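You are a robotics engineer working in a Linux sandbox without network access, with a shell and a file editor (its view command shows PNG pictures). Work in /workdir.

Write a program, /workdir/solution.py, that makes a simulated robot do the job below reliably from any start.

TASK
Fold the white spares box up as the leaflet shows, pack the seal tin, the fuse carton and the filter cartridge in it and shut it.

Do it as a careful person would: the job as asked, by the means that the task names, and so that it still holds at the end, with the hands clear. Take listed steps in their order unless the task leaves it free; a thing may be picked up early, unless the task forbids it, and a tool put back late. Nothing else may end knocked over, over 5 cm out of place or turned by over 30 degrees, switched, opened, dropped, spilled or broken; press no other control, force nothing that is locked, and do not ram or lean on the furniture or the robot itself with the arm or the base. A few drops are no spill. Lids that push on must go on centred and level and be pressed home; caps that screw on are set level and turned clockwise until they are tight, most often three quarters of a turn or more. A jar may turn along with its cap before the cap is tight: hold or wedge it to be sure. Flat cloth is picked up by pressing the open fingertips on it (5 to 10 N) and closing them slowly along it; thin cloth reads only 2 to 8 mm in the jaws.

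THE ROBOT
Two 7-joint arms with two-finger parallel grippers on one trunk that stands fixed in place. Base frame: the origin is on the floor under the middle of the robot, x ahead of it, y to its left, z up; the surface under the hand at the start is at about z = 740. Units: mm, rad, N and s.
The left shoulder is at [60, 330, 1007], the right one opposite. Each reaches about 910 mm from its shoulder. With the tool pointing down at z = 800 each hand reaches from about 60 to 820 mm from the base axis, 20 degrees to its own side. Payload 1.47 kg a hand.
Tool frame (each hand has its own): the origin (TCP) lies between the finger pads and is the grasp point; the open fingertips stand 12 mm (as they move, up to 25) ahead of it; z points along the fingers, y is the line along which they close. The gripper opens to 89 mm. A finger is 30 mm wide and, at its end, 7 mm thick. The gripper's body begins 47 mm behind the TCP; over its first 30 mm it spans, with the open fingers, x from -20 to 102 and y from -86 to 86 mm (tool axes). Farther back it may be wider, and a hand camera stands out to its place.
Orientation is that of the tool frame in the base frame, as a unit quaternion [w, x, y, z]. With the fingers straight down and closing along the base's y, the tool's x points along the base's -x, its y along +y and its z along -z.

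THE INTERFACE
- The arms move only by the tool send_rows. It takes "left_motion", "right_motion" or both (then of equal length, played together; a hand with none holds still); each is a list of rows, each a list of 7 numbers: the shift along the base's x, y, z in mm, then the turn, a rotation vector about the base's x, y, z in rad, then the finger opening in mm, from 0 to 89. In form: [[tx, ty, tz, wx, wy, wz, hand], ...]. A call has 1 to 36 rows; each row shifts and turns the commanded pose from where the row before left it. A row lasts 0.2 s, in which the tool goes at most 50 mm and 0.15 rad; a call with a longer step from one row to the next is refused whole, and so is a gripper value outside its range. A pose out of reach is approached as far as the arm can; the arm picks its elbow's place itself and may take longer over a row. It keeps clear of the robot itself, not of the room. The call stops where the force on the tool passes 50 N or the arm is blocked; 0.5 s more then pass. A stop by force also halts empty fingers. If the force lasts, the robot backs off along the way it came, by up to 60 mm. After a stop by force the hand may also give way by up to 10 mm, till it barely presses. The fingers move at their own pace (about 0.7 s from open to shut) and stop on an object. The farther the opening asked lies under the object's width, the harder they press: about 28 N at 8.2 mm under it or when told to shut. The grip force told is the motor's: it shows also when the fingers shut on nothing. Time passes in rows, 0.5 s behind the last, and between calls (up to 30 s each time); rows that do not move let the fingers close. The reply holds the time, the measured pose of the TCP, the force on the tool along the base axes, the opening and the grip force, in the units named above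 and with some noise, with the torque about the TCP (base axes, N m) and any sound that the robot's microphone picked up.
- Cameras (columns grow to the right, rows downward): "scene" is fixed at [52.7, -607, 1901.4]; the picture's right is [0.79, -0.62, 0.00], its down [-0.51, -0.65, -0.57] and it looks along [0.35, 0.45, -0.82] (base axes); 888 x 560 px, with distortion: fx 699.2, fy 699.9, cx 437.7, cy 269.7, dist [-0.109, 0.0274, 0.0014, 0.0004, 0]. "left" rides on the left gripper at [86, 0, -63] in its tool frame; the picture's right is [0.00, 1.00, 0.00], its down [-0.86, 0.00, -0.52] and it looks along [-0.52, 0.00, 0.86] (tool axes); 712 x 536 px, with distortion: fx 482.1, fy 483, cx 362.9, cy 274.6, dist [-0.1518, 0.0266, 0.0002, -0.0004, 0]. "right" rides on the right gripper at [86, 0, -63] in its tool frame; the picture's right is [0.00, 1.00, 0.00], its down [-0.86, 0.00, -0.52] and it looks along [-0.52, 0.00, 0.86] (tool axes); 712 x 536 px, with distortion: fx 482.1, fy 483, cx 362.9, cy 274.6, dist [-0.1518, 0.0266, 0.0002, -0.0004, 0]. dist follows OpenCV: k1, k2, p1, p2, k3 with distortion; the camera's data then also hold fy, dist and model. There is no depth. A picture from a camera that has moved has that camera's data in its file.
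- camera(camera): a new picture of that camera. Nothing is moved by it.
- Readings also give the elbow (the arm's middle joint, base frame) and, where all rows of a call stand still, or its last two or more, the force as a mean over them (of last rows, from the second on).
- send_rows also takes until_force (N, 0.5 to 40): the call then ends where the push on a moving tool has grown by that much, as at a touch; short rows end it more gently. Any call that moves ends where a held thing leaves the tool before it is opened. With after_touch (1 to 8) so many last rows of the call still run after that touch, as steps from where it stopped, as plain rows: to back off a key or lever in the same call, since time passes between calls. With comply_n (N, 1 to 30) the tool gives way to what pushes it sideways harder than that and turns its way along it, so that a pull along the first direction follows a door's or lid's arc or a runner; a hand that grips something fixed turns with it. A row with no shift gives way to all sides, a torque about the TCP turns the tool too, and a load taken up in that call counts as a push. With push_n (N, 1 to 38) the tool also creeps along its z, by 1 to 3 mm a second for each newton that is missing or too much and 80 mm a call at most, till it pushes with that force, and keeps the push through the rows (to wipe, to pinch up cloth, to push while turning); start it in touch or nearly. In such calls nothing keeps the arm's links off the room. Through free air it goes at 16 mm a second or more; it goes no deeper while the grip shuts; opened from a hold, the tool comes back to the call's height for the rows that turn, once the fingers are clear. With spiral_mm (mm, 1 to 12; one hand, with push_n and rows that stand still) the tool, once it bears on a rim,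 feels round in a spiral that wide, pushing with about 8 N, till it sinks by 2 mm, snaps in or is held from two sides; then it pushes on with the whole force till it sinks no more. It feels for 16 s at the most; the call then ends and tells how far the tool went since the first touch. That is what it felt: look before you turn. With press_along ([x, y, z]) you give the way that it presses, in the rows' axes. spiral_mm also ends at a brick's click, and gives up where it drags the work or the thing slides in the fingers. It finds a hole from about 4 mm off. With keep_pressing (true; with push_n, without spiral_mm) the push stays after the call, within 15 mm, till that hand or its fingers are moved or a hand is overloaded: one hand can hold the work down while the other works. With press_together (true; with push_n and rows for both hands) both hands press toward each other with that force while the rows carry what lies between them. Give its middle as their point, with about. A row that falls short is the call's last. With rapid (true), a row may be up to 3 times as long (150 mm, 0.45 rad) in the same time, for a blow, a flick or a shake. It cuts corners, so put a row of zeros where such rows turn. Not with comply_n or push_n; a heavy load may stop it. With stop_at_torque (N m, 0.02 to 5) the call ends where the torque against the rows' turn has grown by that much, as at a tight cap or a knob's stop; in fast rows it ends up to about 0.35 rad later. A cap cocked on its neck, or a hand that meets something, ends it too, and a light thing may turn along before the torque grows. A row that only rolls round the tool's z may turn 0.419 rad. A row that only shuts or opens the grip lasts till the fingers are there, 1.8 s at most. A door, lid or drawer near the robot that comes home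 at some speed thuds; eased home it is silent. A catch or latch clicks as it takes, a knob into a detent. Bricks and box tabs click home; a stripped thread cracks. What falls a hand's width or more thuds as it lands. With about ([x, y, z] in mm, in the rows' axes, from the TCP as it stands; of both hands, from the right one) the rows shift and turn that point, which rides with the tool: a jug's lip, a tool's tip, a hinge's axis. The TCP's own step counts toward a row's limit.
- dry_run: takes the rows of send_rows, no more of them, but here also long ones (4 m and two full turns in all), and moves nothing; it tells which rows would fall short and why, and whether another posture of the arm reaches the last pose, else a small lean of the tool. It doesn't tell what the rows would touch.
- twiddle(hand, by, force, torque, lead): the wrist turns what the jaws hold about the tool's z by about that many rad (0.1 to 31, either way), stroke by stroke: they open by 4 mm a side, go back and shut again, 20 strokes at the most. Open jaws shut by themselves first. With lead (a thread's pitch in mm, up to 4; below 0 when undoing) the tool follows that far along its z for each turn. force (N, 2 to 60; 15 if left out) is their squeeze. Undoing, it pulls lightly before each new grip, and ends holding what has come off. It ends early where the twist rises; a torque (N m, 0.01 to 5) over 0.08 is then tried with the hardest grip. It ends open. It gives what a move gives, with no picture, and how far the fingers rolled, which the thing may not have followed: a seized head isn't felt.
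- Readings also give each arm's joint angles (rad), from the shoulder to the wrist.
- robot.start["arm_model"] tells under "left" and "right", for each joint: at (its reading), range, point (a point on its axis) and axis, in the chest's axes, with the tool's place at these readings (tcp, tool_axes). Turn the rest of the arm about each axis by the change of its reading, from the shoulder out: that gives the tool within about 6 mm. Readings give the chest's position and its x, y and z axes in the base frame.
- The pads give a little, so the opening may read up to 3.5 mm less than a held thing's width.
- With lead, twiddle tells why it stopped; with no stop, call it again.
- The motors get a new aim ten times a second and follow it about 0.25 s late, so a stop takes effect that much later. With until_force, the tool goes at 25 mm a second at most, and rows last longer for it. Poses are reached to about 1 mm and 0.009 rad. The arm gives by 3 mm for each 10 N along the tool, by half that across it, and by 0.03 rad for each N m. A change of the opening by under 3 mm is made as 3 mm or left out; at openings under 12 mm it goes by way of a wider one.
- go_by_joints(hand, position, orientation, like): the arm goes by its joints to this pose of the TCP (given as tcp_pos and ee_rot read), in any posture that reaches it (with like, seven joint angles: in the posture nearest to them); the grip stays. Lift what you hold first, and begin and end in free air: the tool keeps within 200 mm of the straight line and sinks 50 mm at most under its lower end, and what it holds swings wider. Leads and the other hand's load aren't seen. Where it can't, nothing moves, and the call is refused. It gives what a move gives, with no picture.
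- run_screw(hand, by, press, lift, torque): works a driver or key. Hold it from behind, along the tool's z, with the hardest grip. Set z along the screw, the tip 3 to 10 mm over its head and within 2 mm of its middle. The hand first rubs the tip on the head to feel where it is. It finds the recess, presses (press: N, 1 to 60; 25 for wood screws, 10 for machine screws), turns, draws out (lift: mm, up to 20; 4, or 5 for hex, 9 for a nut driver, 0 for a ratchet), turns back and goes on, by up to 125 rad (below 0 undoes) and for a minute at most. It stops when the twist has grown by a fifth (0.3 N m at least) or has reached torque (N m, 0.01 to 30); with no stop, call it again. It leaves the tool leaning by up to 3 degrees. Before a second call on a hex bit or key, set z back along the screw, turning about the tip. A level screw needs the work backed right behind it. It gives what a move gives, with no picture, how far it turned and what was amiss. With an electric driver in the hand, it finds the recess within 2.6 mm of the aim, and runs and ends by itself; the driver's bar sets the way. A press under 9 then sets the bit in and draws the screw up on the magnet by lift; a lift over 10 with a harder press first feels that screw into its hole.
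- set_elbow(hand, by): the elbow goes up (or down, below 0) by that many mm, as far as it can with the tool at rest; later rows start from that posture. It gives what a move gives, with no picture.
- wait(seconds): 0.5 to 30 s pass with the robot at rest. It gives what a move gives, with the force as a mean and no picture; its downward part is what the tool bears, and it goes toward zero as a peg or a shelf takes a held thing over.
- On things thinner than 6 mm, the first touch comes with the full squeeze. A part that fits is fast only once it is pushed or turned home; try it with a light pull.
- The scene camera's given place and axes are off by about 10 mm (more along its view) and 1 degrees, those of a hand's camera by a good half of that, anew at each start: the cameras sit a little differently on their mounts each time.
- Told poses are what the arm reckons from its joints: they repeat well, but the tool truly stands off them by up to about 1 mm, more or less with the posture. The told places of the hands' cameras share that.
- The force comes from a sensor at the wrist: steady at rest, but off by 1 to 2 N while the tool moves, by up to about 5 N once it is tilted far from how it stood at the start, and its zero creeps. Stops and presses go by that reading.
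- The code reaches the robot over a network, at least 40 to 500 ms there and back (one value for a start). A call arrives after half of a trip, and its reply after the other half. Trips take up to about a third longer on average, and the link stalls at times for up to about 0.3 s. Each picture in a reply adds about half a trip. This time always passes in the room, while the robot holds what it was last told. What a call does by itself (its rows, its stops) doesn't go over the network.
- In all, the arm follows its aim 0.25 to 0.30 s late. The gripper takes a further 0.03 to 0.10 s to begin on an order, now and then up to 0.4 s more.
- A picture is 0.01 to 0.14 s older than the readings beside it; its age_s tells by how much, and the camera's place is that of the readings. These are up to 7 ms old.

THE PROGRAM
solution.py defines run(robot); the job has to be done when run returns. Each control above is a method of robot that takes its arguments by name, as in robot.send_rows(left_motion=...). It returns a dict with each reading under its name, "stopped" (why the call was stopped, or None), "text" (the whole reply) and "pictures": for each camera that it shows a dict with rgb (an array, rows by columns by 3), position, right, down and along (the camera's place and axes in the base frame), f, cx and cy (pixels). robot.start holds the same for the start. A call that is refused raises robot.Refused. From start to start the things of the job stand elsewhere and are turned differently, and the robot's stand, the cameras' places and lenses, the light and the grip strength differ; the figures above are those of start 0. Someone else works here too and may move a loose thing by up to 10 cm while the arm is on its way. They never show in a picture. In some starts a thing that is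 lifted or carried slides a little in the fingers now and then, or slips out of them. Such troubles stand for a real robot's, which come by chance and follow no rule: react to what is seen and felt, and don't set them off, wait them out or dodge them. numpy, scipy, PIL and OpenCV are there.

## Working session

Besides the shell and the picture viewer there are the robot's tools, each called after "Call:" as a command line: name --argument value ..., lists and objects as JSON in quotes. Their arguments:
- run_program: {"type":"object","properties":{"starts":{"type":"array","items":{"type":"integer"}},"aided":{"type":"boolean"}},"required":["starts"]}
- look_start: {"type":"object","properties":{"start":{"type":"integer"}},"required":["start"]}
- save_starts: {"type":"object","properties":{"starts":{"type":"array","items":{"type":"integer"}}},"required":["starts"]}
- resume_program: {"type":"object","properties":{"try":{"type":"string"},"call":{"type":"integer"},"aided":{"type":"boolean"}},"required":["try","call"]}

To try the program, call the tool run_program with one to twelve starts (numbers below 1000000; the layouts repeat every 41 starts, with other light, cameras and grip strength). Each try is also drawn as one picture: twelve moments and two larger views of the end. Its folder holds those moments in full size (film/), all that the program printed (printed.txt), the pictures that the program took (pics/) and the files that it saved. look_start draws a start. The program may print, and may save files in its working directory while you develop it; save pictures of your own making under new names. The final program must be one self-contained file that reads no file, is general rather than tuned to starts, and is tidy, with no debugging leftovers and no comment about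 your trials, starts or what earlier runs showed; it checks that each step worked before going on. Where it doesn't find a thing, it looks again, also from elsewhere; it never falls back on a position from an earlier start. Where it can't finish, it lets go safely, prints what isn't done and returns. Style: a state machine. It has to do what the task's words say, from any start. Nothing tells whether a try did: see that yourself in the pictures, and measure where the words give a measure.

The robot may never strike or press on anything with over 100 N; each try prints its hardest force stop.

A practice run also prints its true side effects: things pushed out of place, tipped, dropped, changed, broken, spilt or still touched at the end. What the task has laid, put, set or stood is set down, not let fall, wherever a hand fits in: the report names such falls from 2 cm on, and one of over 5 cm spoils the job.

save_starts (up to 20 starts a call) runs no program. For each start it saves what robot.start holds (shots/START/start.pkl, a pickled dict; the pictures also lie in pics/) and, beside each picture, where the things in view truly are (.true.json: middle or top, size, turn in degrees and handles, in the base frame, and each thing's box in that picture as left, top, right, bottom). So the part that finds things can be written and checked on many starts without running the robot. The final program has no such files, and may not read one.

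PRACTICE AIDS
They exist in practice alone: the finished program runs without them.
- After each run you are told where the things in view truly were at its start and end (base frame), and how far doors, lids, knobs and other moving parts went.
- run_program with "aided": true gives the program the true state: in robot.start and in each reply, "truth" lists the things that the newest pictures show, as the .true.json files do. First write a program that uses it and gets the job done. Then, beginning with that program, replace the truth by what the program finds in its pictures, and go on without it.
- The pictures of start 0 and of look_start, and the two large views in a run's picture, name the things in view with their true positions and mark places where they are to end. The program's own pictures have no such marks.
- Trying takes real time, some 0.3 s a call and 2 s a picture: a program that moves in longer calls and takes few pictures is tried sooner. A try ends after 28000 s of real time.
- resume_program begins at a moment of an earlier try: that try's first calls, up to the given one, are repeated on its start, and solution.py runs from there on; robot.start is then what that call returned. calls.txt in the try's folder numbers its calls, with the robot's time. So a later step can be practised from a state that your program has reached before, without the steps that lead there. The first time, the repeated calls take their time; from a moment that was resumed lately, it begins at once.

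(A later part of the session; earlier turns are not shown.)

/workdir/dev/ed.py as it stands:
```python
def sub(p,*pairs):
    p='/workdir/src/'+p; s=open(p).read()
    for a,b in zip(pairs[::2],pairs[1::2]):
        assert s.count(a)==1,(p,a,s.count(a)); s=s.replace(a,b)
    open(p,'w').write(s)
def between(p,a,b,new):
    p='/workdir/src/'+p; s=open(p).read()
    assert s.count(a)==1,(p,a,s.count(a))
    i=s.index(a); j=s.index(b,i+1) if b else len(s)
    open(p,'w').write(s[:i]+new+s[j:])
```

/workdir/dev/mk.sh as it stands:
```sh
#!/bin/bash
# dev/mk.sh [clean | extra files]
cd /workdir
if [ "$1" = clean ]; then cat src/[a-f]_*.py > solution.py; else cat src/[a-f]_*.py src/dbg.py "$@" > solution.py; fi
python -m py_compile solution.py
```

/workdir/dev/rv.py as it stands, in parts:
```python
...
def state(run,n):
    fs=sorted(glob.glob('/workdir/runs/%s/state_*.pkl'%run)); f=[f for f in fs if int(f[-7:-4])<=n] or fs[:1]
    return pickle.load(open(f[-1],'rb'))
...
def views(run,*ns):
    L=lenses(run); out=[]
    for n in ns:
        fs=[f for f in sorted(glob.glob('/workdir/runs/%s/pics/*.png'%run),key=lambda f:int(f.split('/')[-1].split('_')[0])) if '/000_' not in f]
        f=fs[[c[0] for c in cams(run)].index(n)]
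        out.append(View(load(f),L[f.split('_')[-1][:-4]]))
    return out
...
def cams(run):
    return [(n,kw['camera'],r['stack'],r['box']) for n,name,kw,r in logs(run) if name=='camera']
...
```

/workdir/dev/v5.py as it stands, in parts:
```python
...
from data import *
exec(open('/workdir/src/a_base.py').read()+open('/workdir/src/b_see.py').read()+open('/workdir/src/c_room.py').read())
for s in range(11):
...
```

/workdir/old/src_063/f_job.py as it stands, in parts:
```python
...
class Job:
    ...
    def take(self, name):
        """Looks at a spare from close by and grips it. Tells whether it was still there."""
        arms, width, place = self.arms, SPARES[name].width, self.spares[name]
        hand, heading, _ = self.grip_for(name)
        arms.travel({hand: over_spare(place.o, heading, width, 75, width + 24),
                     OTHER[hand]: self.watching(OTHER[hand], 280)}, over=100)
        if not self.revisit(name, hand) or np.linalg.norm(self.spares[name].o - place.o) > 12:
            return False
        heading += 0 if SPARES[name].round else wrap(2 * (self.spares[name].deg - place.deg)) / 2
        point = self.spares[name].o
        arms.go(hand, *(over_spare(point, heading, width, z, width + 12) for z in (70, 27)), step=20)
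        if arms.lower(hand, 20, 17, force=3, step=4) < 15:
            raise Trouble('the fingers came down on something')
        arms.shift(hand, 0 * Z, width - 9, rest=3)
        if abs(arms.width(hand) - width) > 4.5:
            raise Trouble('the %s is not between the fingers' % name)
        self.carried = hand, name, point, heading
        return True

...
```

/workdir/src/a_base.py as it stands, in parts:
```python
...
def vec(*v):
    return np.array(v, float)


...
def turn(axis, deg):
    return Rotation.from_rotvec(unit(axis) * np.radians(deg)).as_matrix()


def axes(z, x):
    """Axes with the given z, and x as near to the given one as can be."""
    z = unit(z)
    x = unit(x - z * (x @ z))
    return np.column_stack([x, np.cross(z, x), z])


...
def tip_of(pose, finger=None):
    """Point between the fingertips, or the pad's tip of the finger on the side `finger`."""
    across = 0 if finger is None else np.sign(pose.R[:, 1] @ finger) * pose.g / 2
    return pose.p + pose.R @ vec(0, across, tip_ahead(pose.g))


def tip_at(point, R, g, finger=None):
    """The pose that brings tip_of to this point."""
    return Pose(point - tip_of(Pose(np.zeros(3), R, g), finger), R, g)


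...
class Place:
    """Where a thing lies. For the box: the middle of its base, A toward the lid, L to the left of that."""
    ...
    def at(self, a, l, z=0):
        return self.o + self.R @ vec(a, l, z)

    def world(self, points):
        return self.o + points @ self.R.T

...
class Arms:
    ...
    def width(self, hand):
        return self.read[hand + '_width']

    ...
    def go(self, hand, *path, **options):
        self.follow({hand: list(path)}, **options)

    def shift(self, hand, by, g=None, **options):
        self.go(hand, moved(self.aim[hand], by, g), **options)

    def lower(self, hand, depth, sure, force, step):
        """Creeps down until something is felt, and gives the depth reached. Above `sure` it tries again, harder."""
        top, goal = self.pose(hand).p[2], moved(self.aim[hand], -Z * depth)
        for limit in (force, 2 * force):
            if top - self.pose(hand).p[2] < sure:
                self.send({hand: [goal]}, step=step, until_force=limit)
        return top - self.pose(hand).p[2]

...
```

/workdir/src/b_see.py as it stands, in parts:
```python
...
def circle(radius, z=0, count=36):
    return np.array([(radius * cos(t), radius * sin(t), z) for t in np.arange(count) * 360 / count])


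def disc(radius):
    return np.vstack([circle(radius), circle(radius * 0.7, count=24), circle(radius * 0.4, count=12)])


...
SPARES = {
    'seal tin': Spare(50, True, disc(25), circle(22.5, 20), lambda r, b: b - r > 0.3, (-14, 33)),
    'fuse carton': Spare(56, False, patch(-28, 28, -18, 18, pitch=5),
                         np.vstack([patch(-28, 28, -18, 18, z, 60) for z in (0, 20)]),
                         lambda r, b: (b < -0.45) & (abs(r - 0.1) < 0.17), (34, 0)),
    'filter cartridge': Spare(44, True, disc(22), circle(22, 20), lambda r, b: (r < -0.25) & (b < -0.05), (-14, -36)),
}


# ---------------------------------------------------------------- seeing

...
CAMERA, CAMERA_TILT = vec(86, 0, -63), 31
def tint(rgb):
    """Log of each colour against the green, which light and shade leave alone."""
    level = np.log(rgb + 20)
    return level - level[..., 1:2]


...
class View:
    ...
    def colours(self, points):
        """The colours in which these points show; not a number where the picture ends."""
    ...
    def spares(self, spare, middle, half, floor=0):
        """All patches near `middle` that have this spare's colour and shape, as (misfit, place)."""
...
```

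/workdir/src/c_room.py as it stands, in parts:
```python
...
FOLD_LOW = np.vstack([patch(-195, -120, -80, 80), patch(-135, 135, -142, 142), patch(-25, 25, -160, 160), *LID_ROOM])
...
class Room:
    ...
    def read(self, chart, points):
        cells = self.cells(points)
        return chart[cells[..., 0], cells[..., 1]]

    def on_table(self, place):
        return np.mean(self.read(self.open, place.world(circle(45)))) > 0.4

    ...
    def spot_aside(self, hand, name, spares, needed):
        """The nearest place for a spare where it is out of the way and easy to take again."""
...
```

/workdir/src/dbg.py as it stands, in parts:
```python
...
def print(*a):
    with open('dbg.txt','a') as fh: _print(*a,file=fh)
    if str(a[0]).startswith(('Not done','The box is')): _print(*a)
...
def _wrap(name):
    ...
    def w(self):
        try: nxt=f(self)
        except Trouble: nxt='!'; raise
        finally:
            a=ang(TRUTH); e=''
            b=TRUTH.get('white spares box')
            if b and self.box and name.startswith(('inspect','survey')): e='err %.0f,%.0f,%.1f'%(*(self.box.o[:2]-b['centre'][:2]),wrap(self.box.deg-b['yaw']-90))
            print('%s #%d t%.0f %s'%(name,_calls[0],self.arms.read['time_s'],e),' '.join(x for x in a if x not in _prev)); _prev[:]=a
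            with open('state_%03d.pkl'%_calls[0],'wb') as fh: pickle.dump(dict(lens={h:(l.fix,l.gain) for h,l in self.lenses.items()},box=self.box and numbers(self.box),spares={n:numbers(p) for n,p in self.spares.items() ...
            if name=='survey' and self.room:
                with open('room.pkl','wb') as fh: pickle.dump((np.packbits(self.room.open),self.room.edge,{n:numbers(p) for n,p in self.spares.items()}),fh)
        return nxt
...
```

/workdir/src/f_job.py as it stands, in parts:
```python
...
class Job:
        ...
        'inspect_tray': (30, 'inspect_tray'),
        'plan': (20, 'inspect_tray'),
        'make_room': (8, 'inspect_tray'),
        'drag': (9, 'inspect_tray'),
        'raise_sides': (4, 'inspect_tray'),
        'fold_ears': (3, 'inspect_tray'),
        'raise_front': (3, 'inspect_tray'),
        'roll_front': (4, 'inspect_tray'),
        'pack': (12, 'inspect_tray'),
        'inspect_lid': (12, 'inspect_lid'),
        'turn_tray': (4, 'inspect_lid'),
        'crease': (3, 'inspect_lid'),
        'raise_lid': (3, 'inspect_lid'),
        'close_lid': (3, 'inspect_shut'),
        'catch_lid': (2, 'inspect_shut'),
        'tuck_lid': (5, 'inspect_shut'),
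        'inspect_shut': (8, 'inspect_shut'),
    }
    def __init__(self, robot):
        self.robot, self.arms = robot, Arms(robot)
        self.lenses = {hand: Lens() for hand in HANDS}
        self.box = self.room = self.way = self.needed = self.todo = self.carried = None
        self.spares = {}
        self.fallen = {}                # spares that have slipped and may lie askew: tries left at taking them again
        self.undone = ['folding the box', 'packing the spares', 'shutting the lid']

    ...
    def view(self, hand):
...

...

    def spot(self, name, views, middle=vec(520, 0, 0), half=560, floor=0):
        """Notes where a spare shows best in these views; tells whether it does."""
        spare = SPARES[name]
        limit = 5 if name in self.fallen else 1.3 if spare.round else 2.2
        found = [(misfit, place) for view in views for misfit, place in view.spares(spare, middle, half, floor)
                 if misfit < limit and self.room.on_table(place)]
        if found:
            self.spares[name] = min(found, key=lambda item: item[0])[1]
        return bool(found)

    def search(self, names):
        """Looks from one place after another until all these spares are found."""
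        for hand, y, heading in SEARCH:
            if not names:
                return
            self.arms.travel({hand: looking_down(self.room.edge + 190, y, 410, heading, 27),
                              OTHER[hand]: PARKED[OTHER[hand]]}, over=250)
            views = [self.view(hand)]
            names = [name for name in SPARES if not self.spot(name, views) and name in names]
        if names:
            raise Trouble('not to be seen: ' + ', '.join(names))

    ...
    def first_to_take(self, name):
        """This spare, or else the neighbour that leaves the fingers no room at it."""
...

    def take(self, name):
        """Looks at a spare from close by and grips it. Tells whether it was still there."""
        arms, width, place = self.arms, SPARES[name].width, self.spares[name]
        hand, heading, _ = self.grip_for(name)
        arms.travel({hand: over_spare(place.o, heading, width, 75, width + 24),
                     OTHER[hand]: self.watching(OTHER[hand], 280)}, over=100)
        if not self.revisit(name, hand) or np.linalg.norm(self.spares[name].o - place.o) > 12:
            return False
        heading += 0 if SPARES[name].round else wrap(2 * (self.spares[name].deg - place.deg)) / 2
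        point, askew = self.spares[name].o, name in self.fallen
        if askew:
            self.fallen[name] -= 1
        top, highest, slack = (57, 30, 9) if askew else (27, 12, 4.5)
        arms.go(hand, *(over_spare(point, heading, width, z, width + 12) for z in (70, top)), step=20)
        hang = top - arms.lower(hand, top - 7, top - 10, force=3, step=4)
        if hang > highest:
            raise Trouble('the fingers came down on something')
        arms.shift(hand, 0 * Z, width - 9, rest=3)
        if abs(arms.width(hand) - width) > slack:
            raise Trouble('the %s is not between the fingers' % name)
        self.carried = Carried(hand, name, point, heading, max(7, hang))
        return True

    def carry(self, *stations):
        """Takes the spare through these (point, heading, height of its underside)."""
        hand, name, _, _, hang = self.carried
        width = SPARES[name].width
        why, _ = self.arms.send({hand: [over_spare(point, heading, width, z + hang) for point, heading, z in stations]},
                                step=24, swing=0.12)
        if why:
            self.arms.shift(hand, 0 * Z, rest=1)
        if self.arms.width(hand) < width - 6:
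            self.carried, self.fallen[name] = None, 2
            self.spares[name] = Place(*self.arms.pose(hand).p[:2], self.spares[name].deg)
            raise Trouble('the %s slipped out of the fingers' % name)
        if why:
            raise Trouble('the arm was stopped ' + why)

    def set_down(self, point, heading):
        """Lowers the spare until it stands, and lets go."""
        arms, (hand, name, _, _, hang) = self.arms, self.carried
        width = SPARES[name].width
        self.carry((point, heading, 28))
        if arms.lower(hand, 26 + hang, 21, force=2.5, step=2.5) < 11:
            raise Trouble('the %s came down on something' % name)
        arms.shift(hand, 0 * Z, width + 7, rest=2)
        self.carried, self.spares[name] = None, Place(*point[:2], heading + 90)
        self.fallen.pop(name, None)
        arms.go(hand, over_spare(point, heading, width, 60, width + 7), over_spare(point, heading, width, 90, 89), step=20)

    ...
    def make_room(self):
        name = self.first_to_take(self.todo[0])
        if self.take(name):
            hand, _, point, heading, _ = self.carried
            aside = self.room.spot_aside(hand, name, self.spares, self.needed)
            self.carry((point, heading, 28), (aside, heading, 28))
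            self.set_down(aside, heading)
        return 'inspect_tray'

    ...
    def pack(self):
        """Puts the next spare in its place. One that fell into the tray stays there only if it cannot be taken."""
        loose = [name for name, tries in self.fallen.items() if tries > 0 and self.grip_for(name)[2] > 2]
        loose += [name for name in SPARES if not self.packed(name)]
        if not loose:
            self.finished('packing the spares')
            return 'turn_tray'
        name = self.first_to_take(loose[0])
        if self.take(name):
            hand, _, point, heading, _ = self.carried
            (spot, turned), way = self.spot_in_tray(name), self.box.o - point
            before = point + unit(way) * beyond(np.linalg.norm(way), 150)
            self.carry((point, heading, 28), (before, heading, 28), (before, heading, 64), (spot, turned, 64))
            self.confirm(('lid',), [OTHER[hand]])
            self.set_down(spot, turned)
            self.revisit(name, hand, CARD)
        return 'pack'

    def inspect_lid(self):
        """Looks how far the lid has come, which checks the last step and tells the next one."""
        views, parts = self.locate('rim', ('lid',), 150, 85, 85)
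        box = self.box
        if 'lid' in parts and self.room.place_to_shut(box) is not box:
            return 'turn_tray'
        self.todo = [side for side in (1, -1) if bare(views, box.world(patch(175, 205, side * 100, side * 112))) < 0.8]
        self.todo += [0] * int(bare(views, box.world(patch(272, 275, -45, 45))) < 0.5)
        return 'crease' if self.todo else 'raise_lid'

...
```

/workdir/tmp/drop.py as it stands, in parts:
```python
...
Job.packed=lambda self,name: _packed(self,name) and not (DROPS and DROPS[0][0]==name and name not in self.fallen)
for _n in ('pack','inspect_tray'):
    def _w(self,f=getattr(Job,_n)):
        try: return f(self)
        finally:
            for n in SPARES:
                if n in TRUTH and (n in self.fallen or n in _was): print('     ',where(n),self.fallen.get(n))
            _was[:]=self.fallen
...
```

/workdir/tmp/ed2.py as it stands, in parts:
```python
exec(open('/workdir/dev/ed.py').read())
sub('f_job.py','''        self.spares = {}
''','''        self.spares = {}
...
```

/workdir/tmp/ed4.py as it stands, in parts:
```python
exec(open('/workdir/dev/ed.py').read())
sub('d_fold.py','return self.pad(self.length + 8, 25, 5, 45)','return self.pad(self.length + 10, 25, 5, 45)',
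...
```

View /workdir/tmp/a.png

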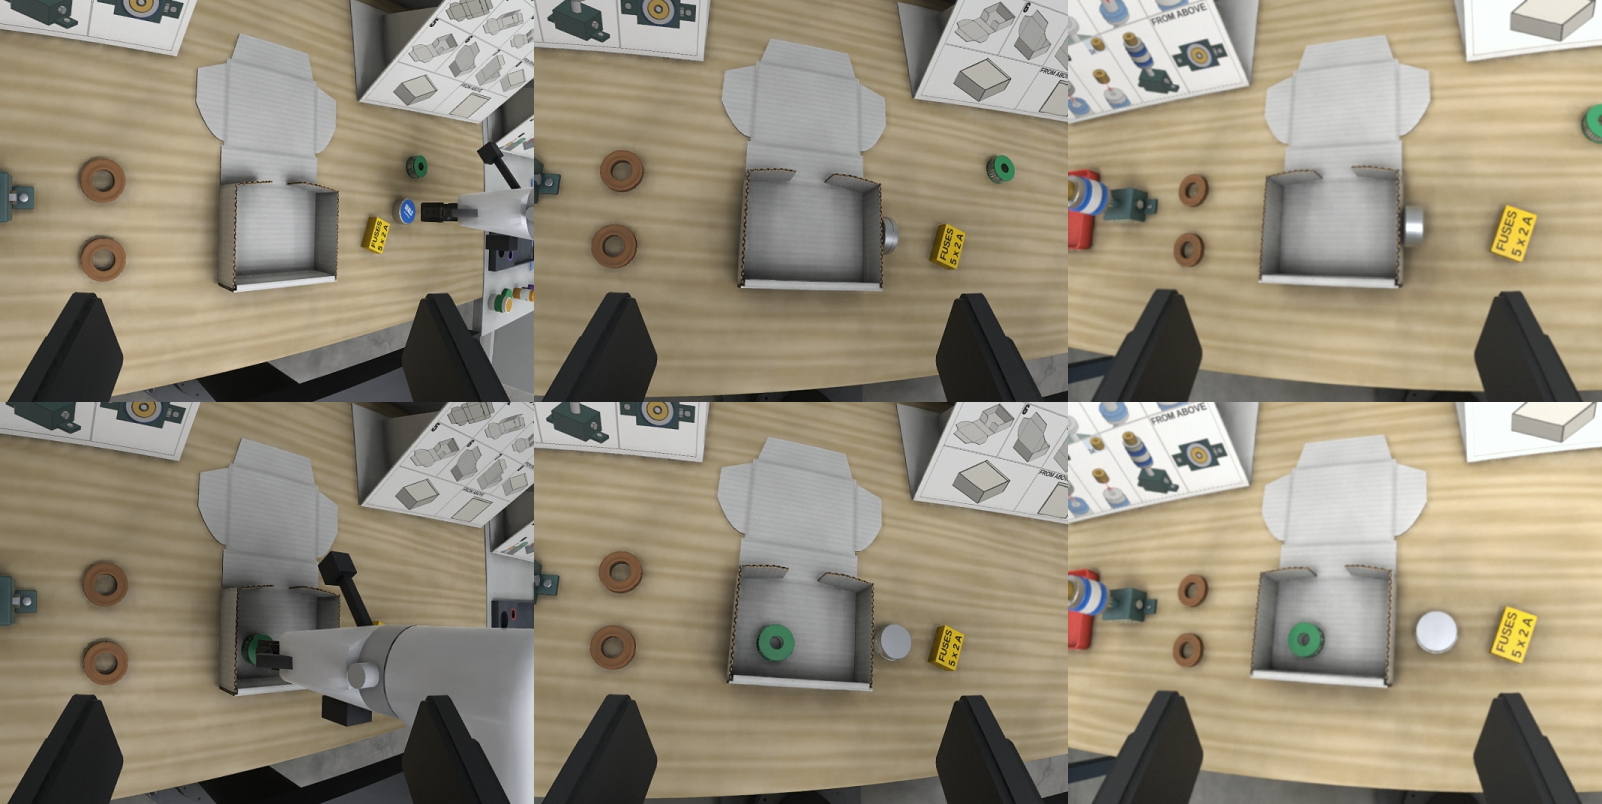

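```bash
cd /workdir; cat > tmp/t1.py <<'E'
exec(open('/workdir/dev/rv.py').read())
import glob
def st(v,P):
    c=v.colours(P); c=c[~np.isnan(c[:,0])]
    if len(c)<20: return None
    t=tint(c); return ' '.join('%.2f'%x for x in (*np.percentile(t[:,0],[20,50,80]),*np.percentile(t[:,2],[20,50,80])))+' g%.0f'%np.median(c[:,1])
run='068_start2'; b=Place(448,169,-3)
for n in (92,93,95,96,103,105):
    if n in [c[0] for c in cams(run)]:
        v=views(run,n)[0]; print(n,'under',st(v,b.at(-2,-134,20)+disc(20)))
for run in ('063_start0','063_start1','063_start2','063_start3','063_start5','063_start9','052_start4'):
    S=state(run,13)['spares']
    for n in [c[0] for c in cams(run) if c[0]<=13][1::2]:
        v=views(run,n)[0]
        print(run,n,'tin',st(v,Place(*S['seal tin']).at(0,0,20)+disc(20)),'| cart',st(v,Place(*S['filter cartridge']).at(0,0,20)+np.vstack([circle(18),circle(14)])))
E
python tmp/t1.py
```

```text
92 under 0.00 0.00 0.01 -0.01 -0.01 -0.00 g129
93 under -0.02 -0.02 -0.01 0.03 0.04 0.04 g147
95 under -0.02 -0.02 -0.01 0.03 0.03 0.04 g224
96 under -0.02 -0.01 -0.01 0.03 0.03 0.04 g184
063_start0 5 tin -0.45 -0.37 -0.11 0.16 0.46 0.50 g114 | cart -0.47 -0.46 -0.45 -0.23 -0.23 -0.22 g147
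063_start0 9 tin -0.52 -0.46 -0.23 0.33 0.49 0.53 g109 | cart None
063_start0 13 tin -0.51 -0.48 -0.41 0.46 0.52 0.53 g90 | cart None
063_start1 5 tin -0.08 -0.06 -0.03 0.07 0.11 0.13 g216 | cart -0.48 -0.47 -0.45 -0.24 -0.23 -0.22 g135
063_start1 9 tin -0.48 -0.40 -0.27 0.36 0.46 0.49 g134 | cart -0.63 -0.60 -0.57 -0.29 -0.28 -0.27 g153
063_start1 13 tin -0.44 -0.41 -0.34 0.42 0.46 0.48 g125 | cart -0.64 -0.63 -0.58 -0.33 -0.32 -0.31 g125
063_start2 5 tin -0.14 -0.10 -0.06 0.09 0.18 0.27 g207 | cart -0.52 -0.51 -0.50 -0.27 -0.27 -0.26 g145
063_start2 9 tin -0.51 -0.48 -0.27 0.34 0.50 0.51 g106 | cart None
063_start2 13 tin -0.47 -0.40 -0.36 0.44 0.47 0.50 g112 | cart -0.65 -0.64 -0.63 -0.33 -0.33 -0.32 g131
063_start3 5 tin -0.17 -0.12 -0.10 0.17 0.21 0.30 g179 | cart -0.62 -0.60 -0.59 -0.31 -0.30 -0.29 g133
063_start3 9 tin -0.23 -0.15 -0.12 0.17 0.24 0.33 g187 | cart -0.69 -0.68 -0.67 -0.33 -0.32 -0.31 g154
063_start3 13 tin -0.53 -0.35 -0.21 0.29 0.43 0.51 g118 | cart 0.00 0.02 0.04 -0.05 -0.03 -0.02 g40
063_start5 5 tin -0.42 -0.35 -0.31 0.38 0.45 0.48 g99 | cart -0.39 -0.39 -0.38 -0.18 -0.18 -0.17 g148
063_start5 9 tin None | cart None
063_start5 13 tin None | cart None
063_start9 5 tin -0.09 -0.08 -0.02 0.03 0.08 0.11 g232 | cart -0.67 -0.65 -0.64 -0.33 -0.32 -0.31 g146
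063_start9 9 tin None | cart None
063_start9 13 tin None | cart None
052_start4 5 tin -0.47 -0.41 -0.38 0.45 0.48 0.51 g96 | cart -0.37 -0.36 -0.35 -0.16 -0.16 -0.15 g154
052_start4 9 tin None | cart -0.59 -0.57 -0.55 -0.27 -0.26 -0.25 g161
052_start4 13 tin None | cart -0.60 -0.59 -0.57 -0.29 -0.29 -0.28 g126
```

```bash
cd /workdir; cat > tmp/ed5.py <<'E'
exec(open('/workdir/dev/ed.py').read())
sub('b_see.py',"lambda r, b: b - r > 0.3,","lambda r, b: (b - r > 0.3) & (b > 0),",
''' (-14, -36)),
}
''',''' (-14, -36)),
}
UPTURNED = {'seal tin': SPARES['seal tin']._replace(face=np.vstack([circle(25), circle(25, 20)]),
                                                    colour=lambda r, b: (abs(r) < 0.06) & (b > -0.07))}
''')
between('f_job.py','    def spot(self','    def search(self','''    def spot(self, name, views, middle=vec(520, 0, 0), half=560, floor=0):
        """Notes where a spare shows best in these views; tells whether it does. A fallen one may lie any way up."""
        spare, fallen = SPARES[name], name in self.fallen
        limit = 1.3 if spare.round else 2.2
        looks = [spare, UPTURNED[name]] if fallen and name in UPTURNED else [spare]
        found = [(misfit, place) for view in views for look in looks for misfit, place in view.spares(look, middle, half, floor)
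                 if misfit < limit + 3.5 * fallen and self.room.on_table(place)]
        if found:
            misfit, self.spares[name] = min(found, key=lambda item: item[0])
            self.askew[name] = misfit > limit
        return bool(found)

''')
sub('f_job.py','''        self.spares = {}
        self.fallen = {}                # spares that have slipped and may lie askew: tries left at taking them again
''','''        self.spares, self.askew = {}, {}
        self.fallen = {}                # for spares that have slipped: the tries left at taking them out of the tray
''','''        point, askew = self.spares[name].o, name in self.fallen
        if askew:
            self.fallen[name] -= 1
        top, highest, slack = (57, 30, 9) if askew else (27, 12, 4.5)
''','''        point = self.spares[name].o
        top, highest, slack = (57, 30, 9) if name in self.fallen else (27, 12, 4.5)
''','if abs(arms.width(hand) - width) > slack:','if not -4.5 < arms.width(hand) - width < slack:',
'self.carried, self.fallen[name] = None, 2','self.carried, self.fallen[name] = None, 4',
'''        self.carry((point, heading, 28))
        if arms.lower(hand, 26 + hang, 21, force=2.5, step=2.5) < 11:''','''        self.carry((point, heading, 40))
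        if arms.lower(hand, 38 + hang, 33, force=2.5, step=2.5) < 23:''',
'''        'pack': (12, 'inspect_tray'),
''','''        'pack': (18, 'inspect_tray'),
        'lay_flat': (5, 'inspect_tray'),
''','''        name = self.first_to_take(loose[0])
        if self.take(name):
''','''        name = self.todo = self.first_to_take(loose[0])
        if name in self.fallen:
            self.fallen[name] -= 1
            if self.askew.get(name):
                return 'lay_flat'
        if self.take(name):
''','''    def inspect_lid(self):''','''    def lay_flat(self):
        """Takes a spare that has fallen askew to a free place, and lets go of it aslant, so that it settles flat."""
        arms, name = self.arms, self.todo
        if self.take(name):
            hand, _, point, heading, _ = self.carried
            aside = self.room.spot_aside(hand, name, self.spares, self.box.world(FOLD_LOW))
            self.carry((point, heading, 64), (aside, heading, 64), (aside, heading, 40))
            held = arms.aim[hand]
            arms.go(hand, tip_at(tip_of(held), held.R @ turn(Y, 36), held.g))
            arms.lower(hand, 65, 20, force=2.5, step=2.5)
            self.carried, self.spares[name], self.askew[name] = None, Place(*aside[:2], heading + 90), False
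            arms.shift(hand, 0 * Z, SPARES[name].width + 20, rest=3)
            arms.shift(hand, Z * 70, step=15)
        return 'inspect_tray'

    def inspect_lid(self):''')
sub('f_job.py','self.carry((point, heading, 28), (aside, heading, 28))','self.carry((point, heading, 40), (aside, heading, 40))',
'self.carry((point, heading, 28), (before, heading, 28), (before','self.carry((point, heading, 40), (before, heading, 40), (before')
sub('dbg.py',"undone=self.undone,","undone=self.undone,fallen=self.fallen,")
E
python tmp/ed5.py; cat > tmp/t1.py <<'E'
exec(open('/workdir/dev/rv.py').read())
R=axes(-Z,X); print((R@turn(Y,36))@CAMERA, R@CAMERA)
run='068_start2'
for n in (19,20,22,23,25,42,43,45,46,65,67,69,70,92,93,95,96):
    v=views(run,n)[0]
    print(n,[[ '%.1f@%.0f,%.0f'%(m,*p.o[:2]) for m,p in v.spares(l,vec(520,0,0),560) if m<7] for l in (SPARES['seal tin'],UPTURNED['seal tin'])])
E
python tmp/t1.py
```

```text
[ 32.54499062   0.         101.51760234] [86.  0. 63.]
19 [['0.6@471,-130'], []]
20 [[], []]
22 [[], []]
23 [[], []]
25 [[], []]
42 [[], []]
43 [[], []]
45 [[], []]
46 [[], []]
65 [[], []]
67 [[], []]
69 [['1.4@443,55'], []]
70 [[], []]
92 [[], []]
93 [[], ['2.1@439,35']]
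95 [[], ['0.6@439,38']]
96 [[], ['2.4@438,37']]
```

```bash
cd /workdir; sed -i "s/for _n in ('pack','inspect_tray'):/for _n in ('pack','inspect_tray','lay_flat'):/; s/self.fallen.get(n))/self.fallen.get(n),self.askew.get(n))/" tmp/drop.py; cat > tmp/e.py <<'E'
DROPS=[('seal tin',0,-80),('fuse carton',10,-95),('fuse carton',10,-82),('filter cartridge',0,-88),('filter cartridge',0,-100)]; ALL=list(DROPS)
E
X="tmp/drop.py tmp/e.py" python dev/res.py 063_start2 179 pack
```

```text
(no output)
```

Call:
resume_program --try "063_start2" --call 179 --aided true

```text
start 2: the program ran to its end; ended at 620 s after 170 calls; force stops 0; side effects: seal tin was let fall 3 cm into its place; picture: runs/069_start2/film.png
truly, at the start (base frame, mm): white spares box middle [550.0, 147.0, 741.0], turned -99.0 degrees; seal tin middle [473.0, -130.0, 750.0], turned -126.0 degrees; white spares box inside top [551.0, 147.0, 743.0], turned -99.0 degrees; fuse carton middle [432.0, -51.0, 750.0], turned -22.0 degrees; filter cartridge middle [560.0, -172.0, 750.0], turned -38.0 degrees; white spares box front wall middle [459.0, 161.0, 741.0], turned to -0.0 degrees (shut 90.0, open 0.0); white spares box wall top middle [430.0, 165.0, 741.0], turned to -0.0 degrees (shut 90.0, open 0.0); white spares box inner wall middle [402.0, 170.0, 741.0], turned to -0.0 degrees (shut 90.0, open 0.0); white spares box right front ear middle [442.0, 55.0, 741.0], turned to -0.0 degrees (shut 90.0, open 0.0); white spares box left front ear middle [475.0, 267.0, 741.0], turned to -0.0 degrees (shut 90.0, open 0.0); white spares box right side middle [534.0, 41.0, 741.0], turned to -0.0 degrees (shut 90.0, open 0.0); white spares box left side middle [566.0, 253.0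, 741.0], turned to -0.0 degrees (shut 90.0, open 0.0); white spares box back wall middle [641.0, 133.0, 741.0], turned to -0.0 degrees (shut 90.0, open 0.0); white spares box right back ear middle [624.0, 27.0, 741.0], turned to 0.0 degrees (shut 90.0, open 0.0); white spares box left back ear middle [657.0, 239.0, 741.0], turned to 0.0 degrees (shut 90.0, open 0.0); worn seal middle [422.0, 388.0, 745.0], turned 90.0 degrees
truly, at the end (base frame, mm): white spares box middle [444.0, 164.0, 741.0], turned -92.0 degrees; seal tin middle [445.0, 95.0, 768.0], turned -176.0 degrees; white spares box inside top [446.0, 164.0, 743.0], turned -92.0 degrees; fuse carton middle [432.0, -51.0, 750.0], turned -22.0 degrees; filter cartridge middle [560.0, -172.0, 750.0], turned -38.0 degrees; knurled piston nut middle [492.0, 513.0, 872.0], turned -90.0 degrees; follower plate middle [492.0, 513.0, 858.0], turned 90.0 degrees; new seal middle [492.0, 513.0, 847.0], turned 90.0 degrees; guide ring middle [492.0, 513.0, 834.0], turned 90.0 degrees; new seal middle [492.0, 513.0, 820.0], turned 90.0 degrees; worn seal middle [422.0, 388.0, 745.0], turned 90.0 degrees; grease tub middle [232.0, -520.0, 764.0], turned -90.0 degrees; worn seal middle [512.0, 388.0, 745.0], turned 90.0 degrees; white spares box left side middle [447.0, 246.0, 767.0], turned to 89.2 degrees (shut 90.0, open 0.0); white spares box wall top middle [381.0, 167.0, 793.0], turned to 88.7 degrees (shut 90.0, open 0.0); care caddy middle [412.0, -645.0, 750.0], turned -90.0 degrees
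truly, parts that move: white spares box front wall turns from 90 (shut) to 0 (open) degrees: -0 at the start, -0 to 89.4 on the way, 89.4 at the end; white spares box wall top turns from 90 (shut) to 0 (open) degrees: -0 at the start, -0 to 88.8 on the way, 88.7 at the end; white spares box inner wall turns from 90 (shut) to 0 (open) degrees: -0 at the start, -0 to 90.5 on the way, 90.5 at the end; white spares box right front ear turns from 90 (shut) to 0 (open) degrees: -0 at the start, -0 to 89.6 on the way, 89.6 at the end; white spares box left front ear turns from 90 (shut) to 0 (open) degrees: -0 at the start, -0 to 89.6 on the way, 89.6 at the end; white spares box right side turns from 90 (shut) to 0 (open) degrees: -0 at the start, -0 to 89.3 on the way, 89.3 at the end; white spares box left side turns from 90 (shut) to 0 (open) degrees: -0 at the start, -0 to 89.2 on the way, 89.2 at the end; white spares box back wall turns from 90 (shut) to 0 (open) degrees: -0 at the start, -0.3 to -0 on the way, 0 at the end
```

```bash
cd /workdir; dev/mk.sh
```

```text
(no output)
```

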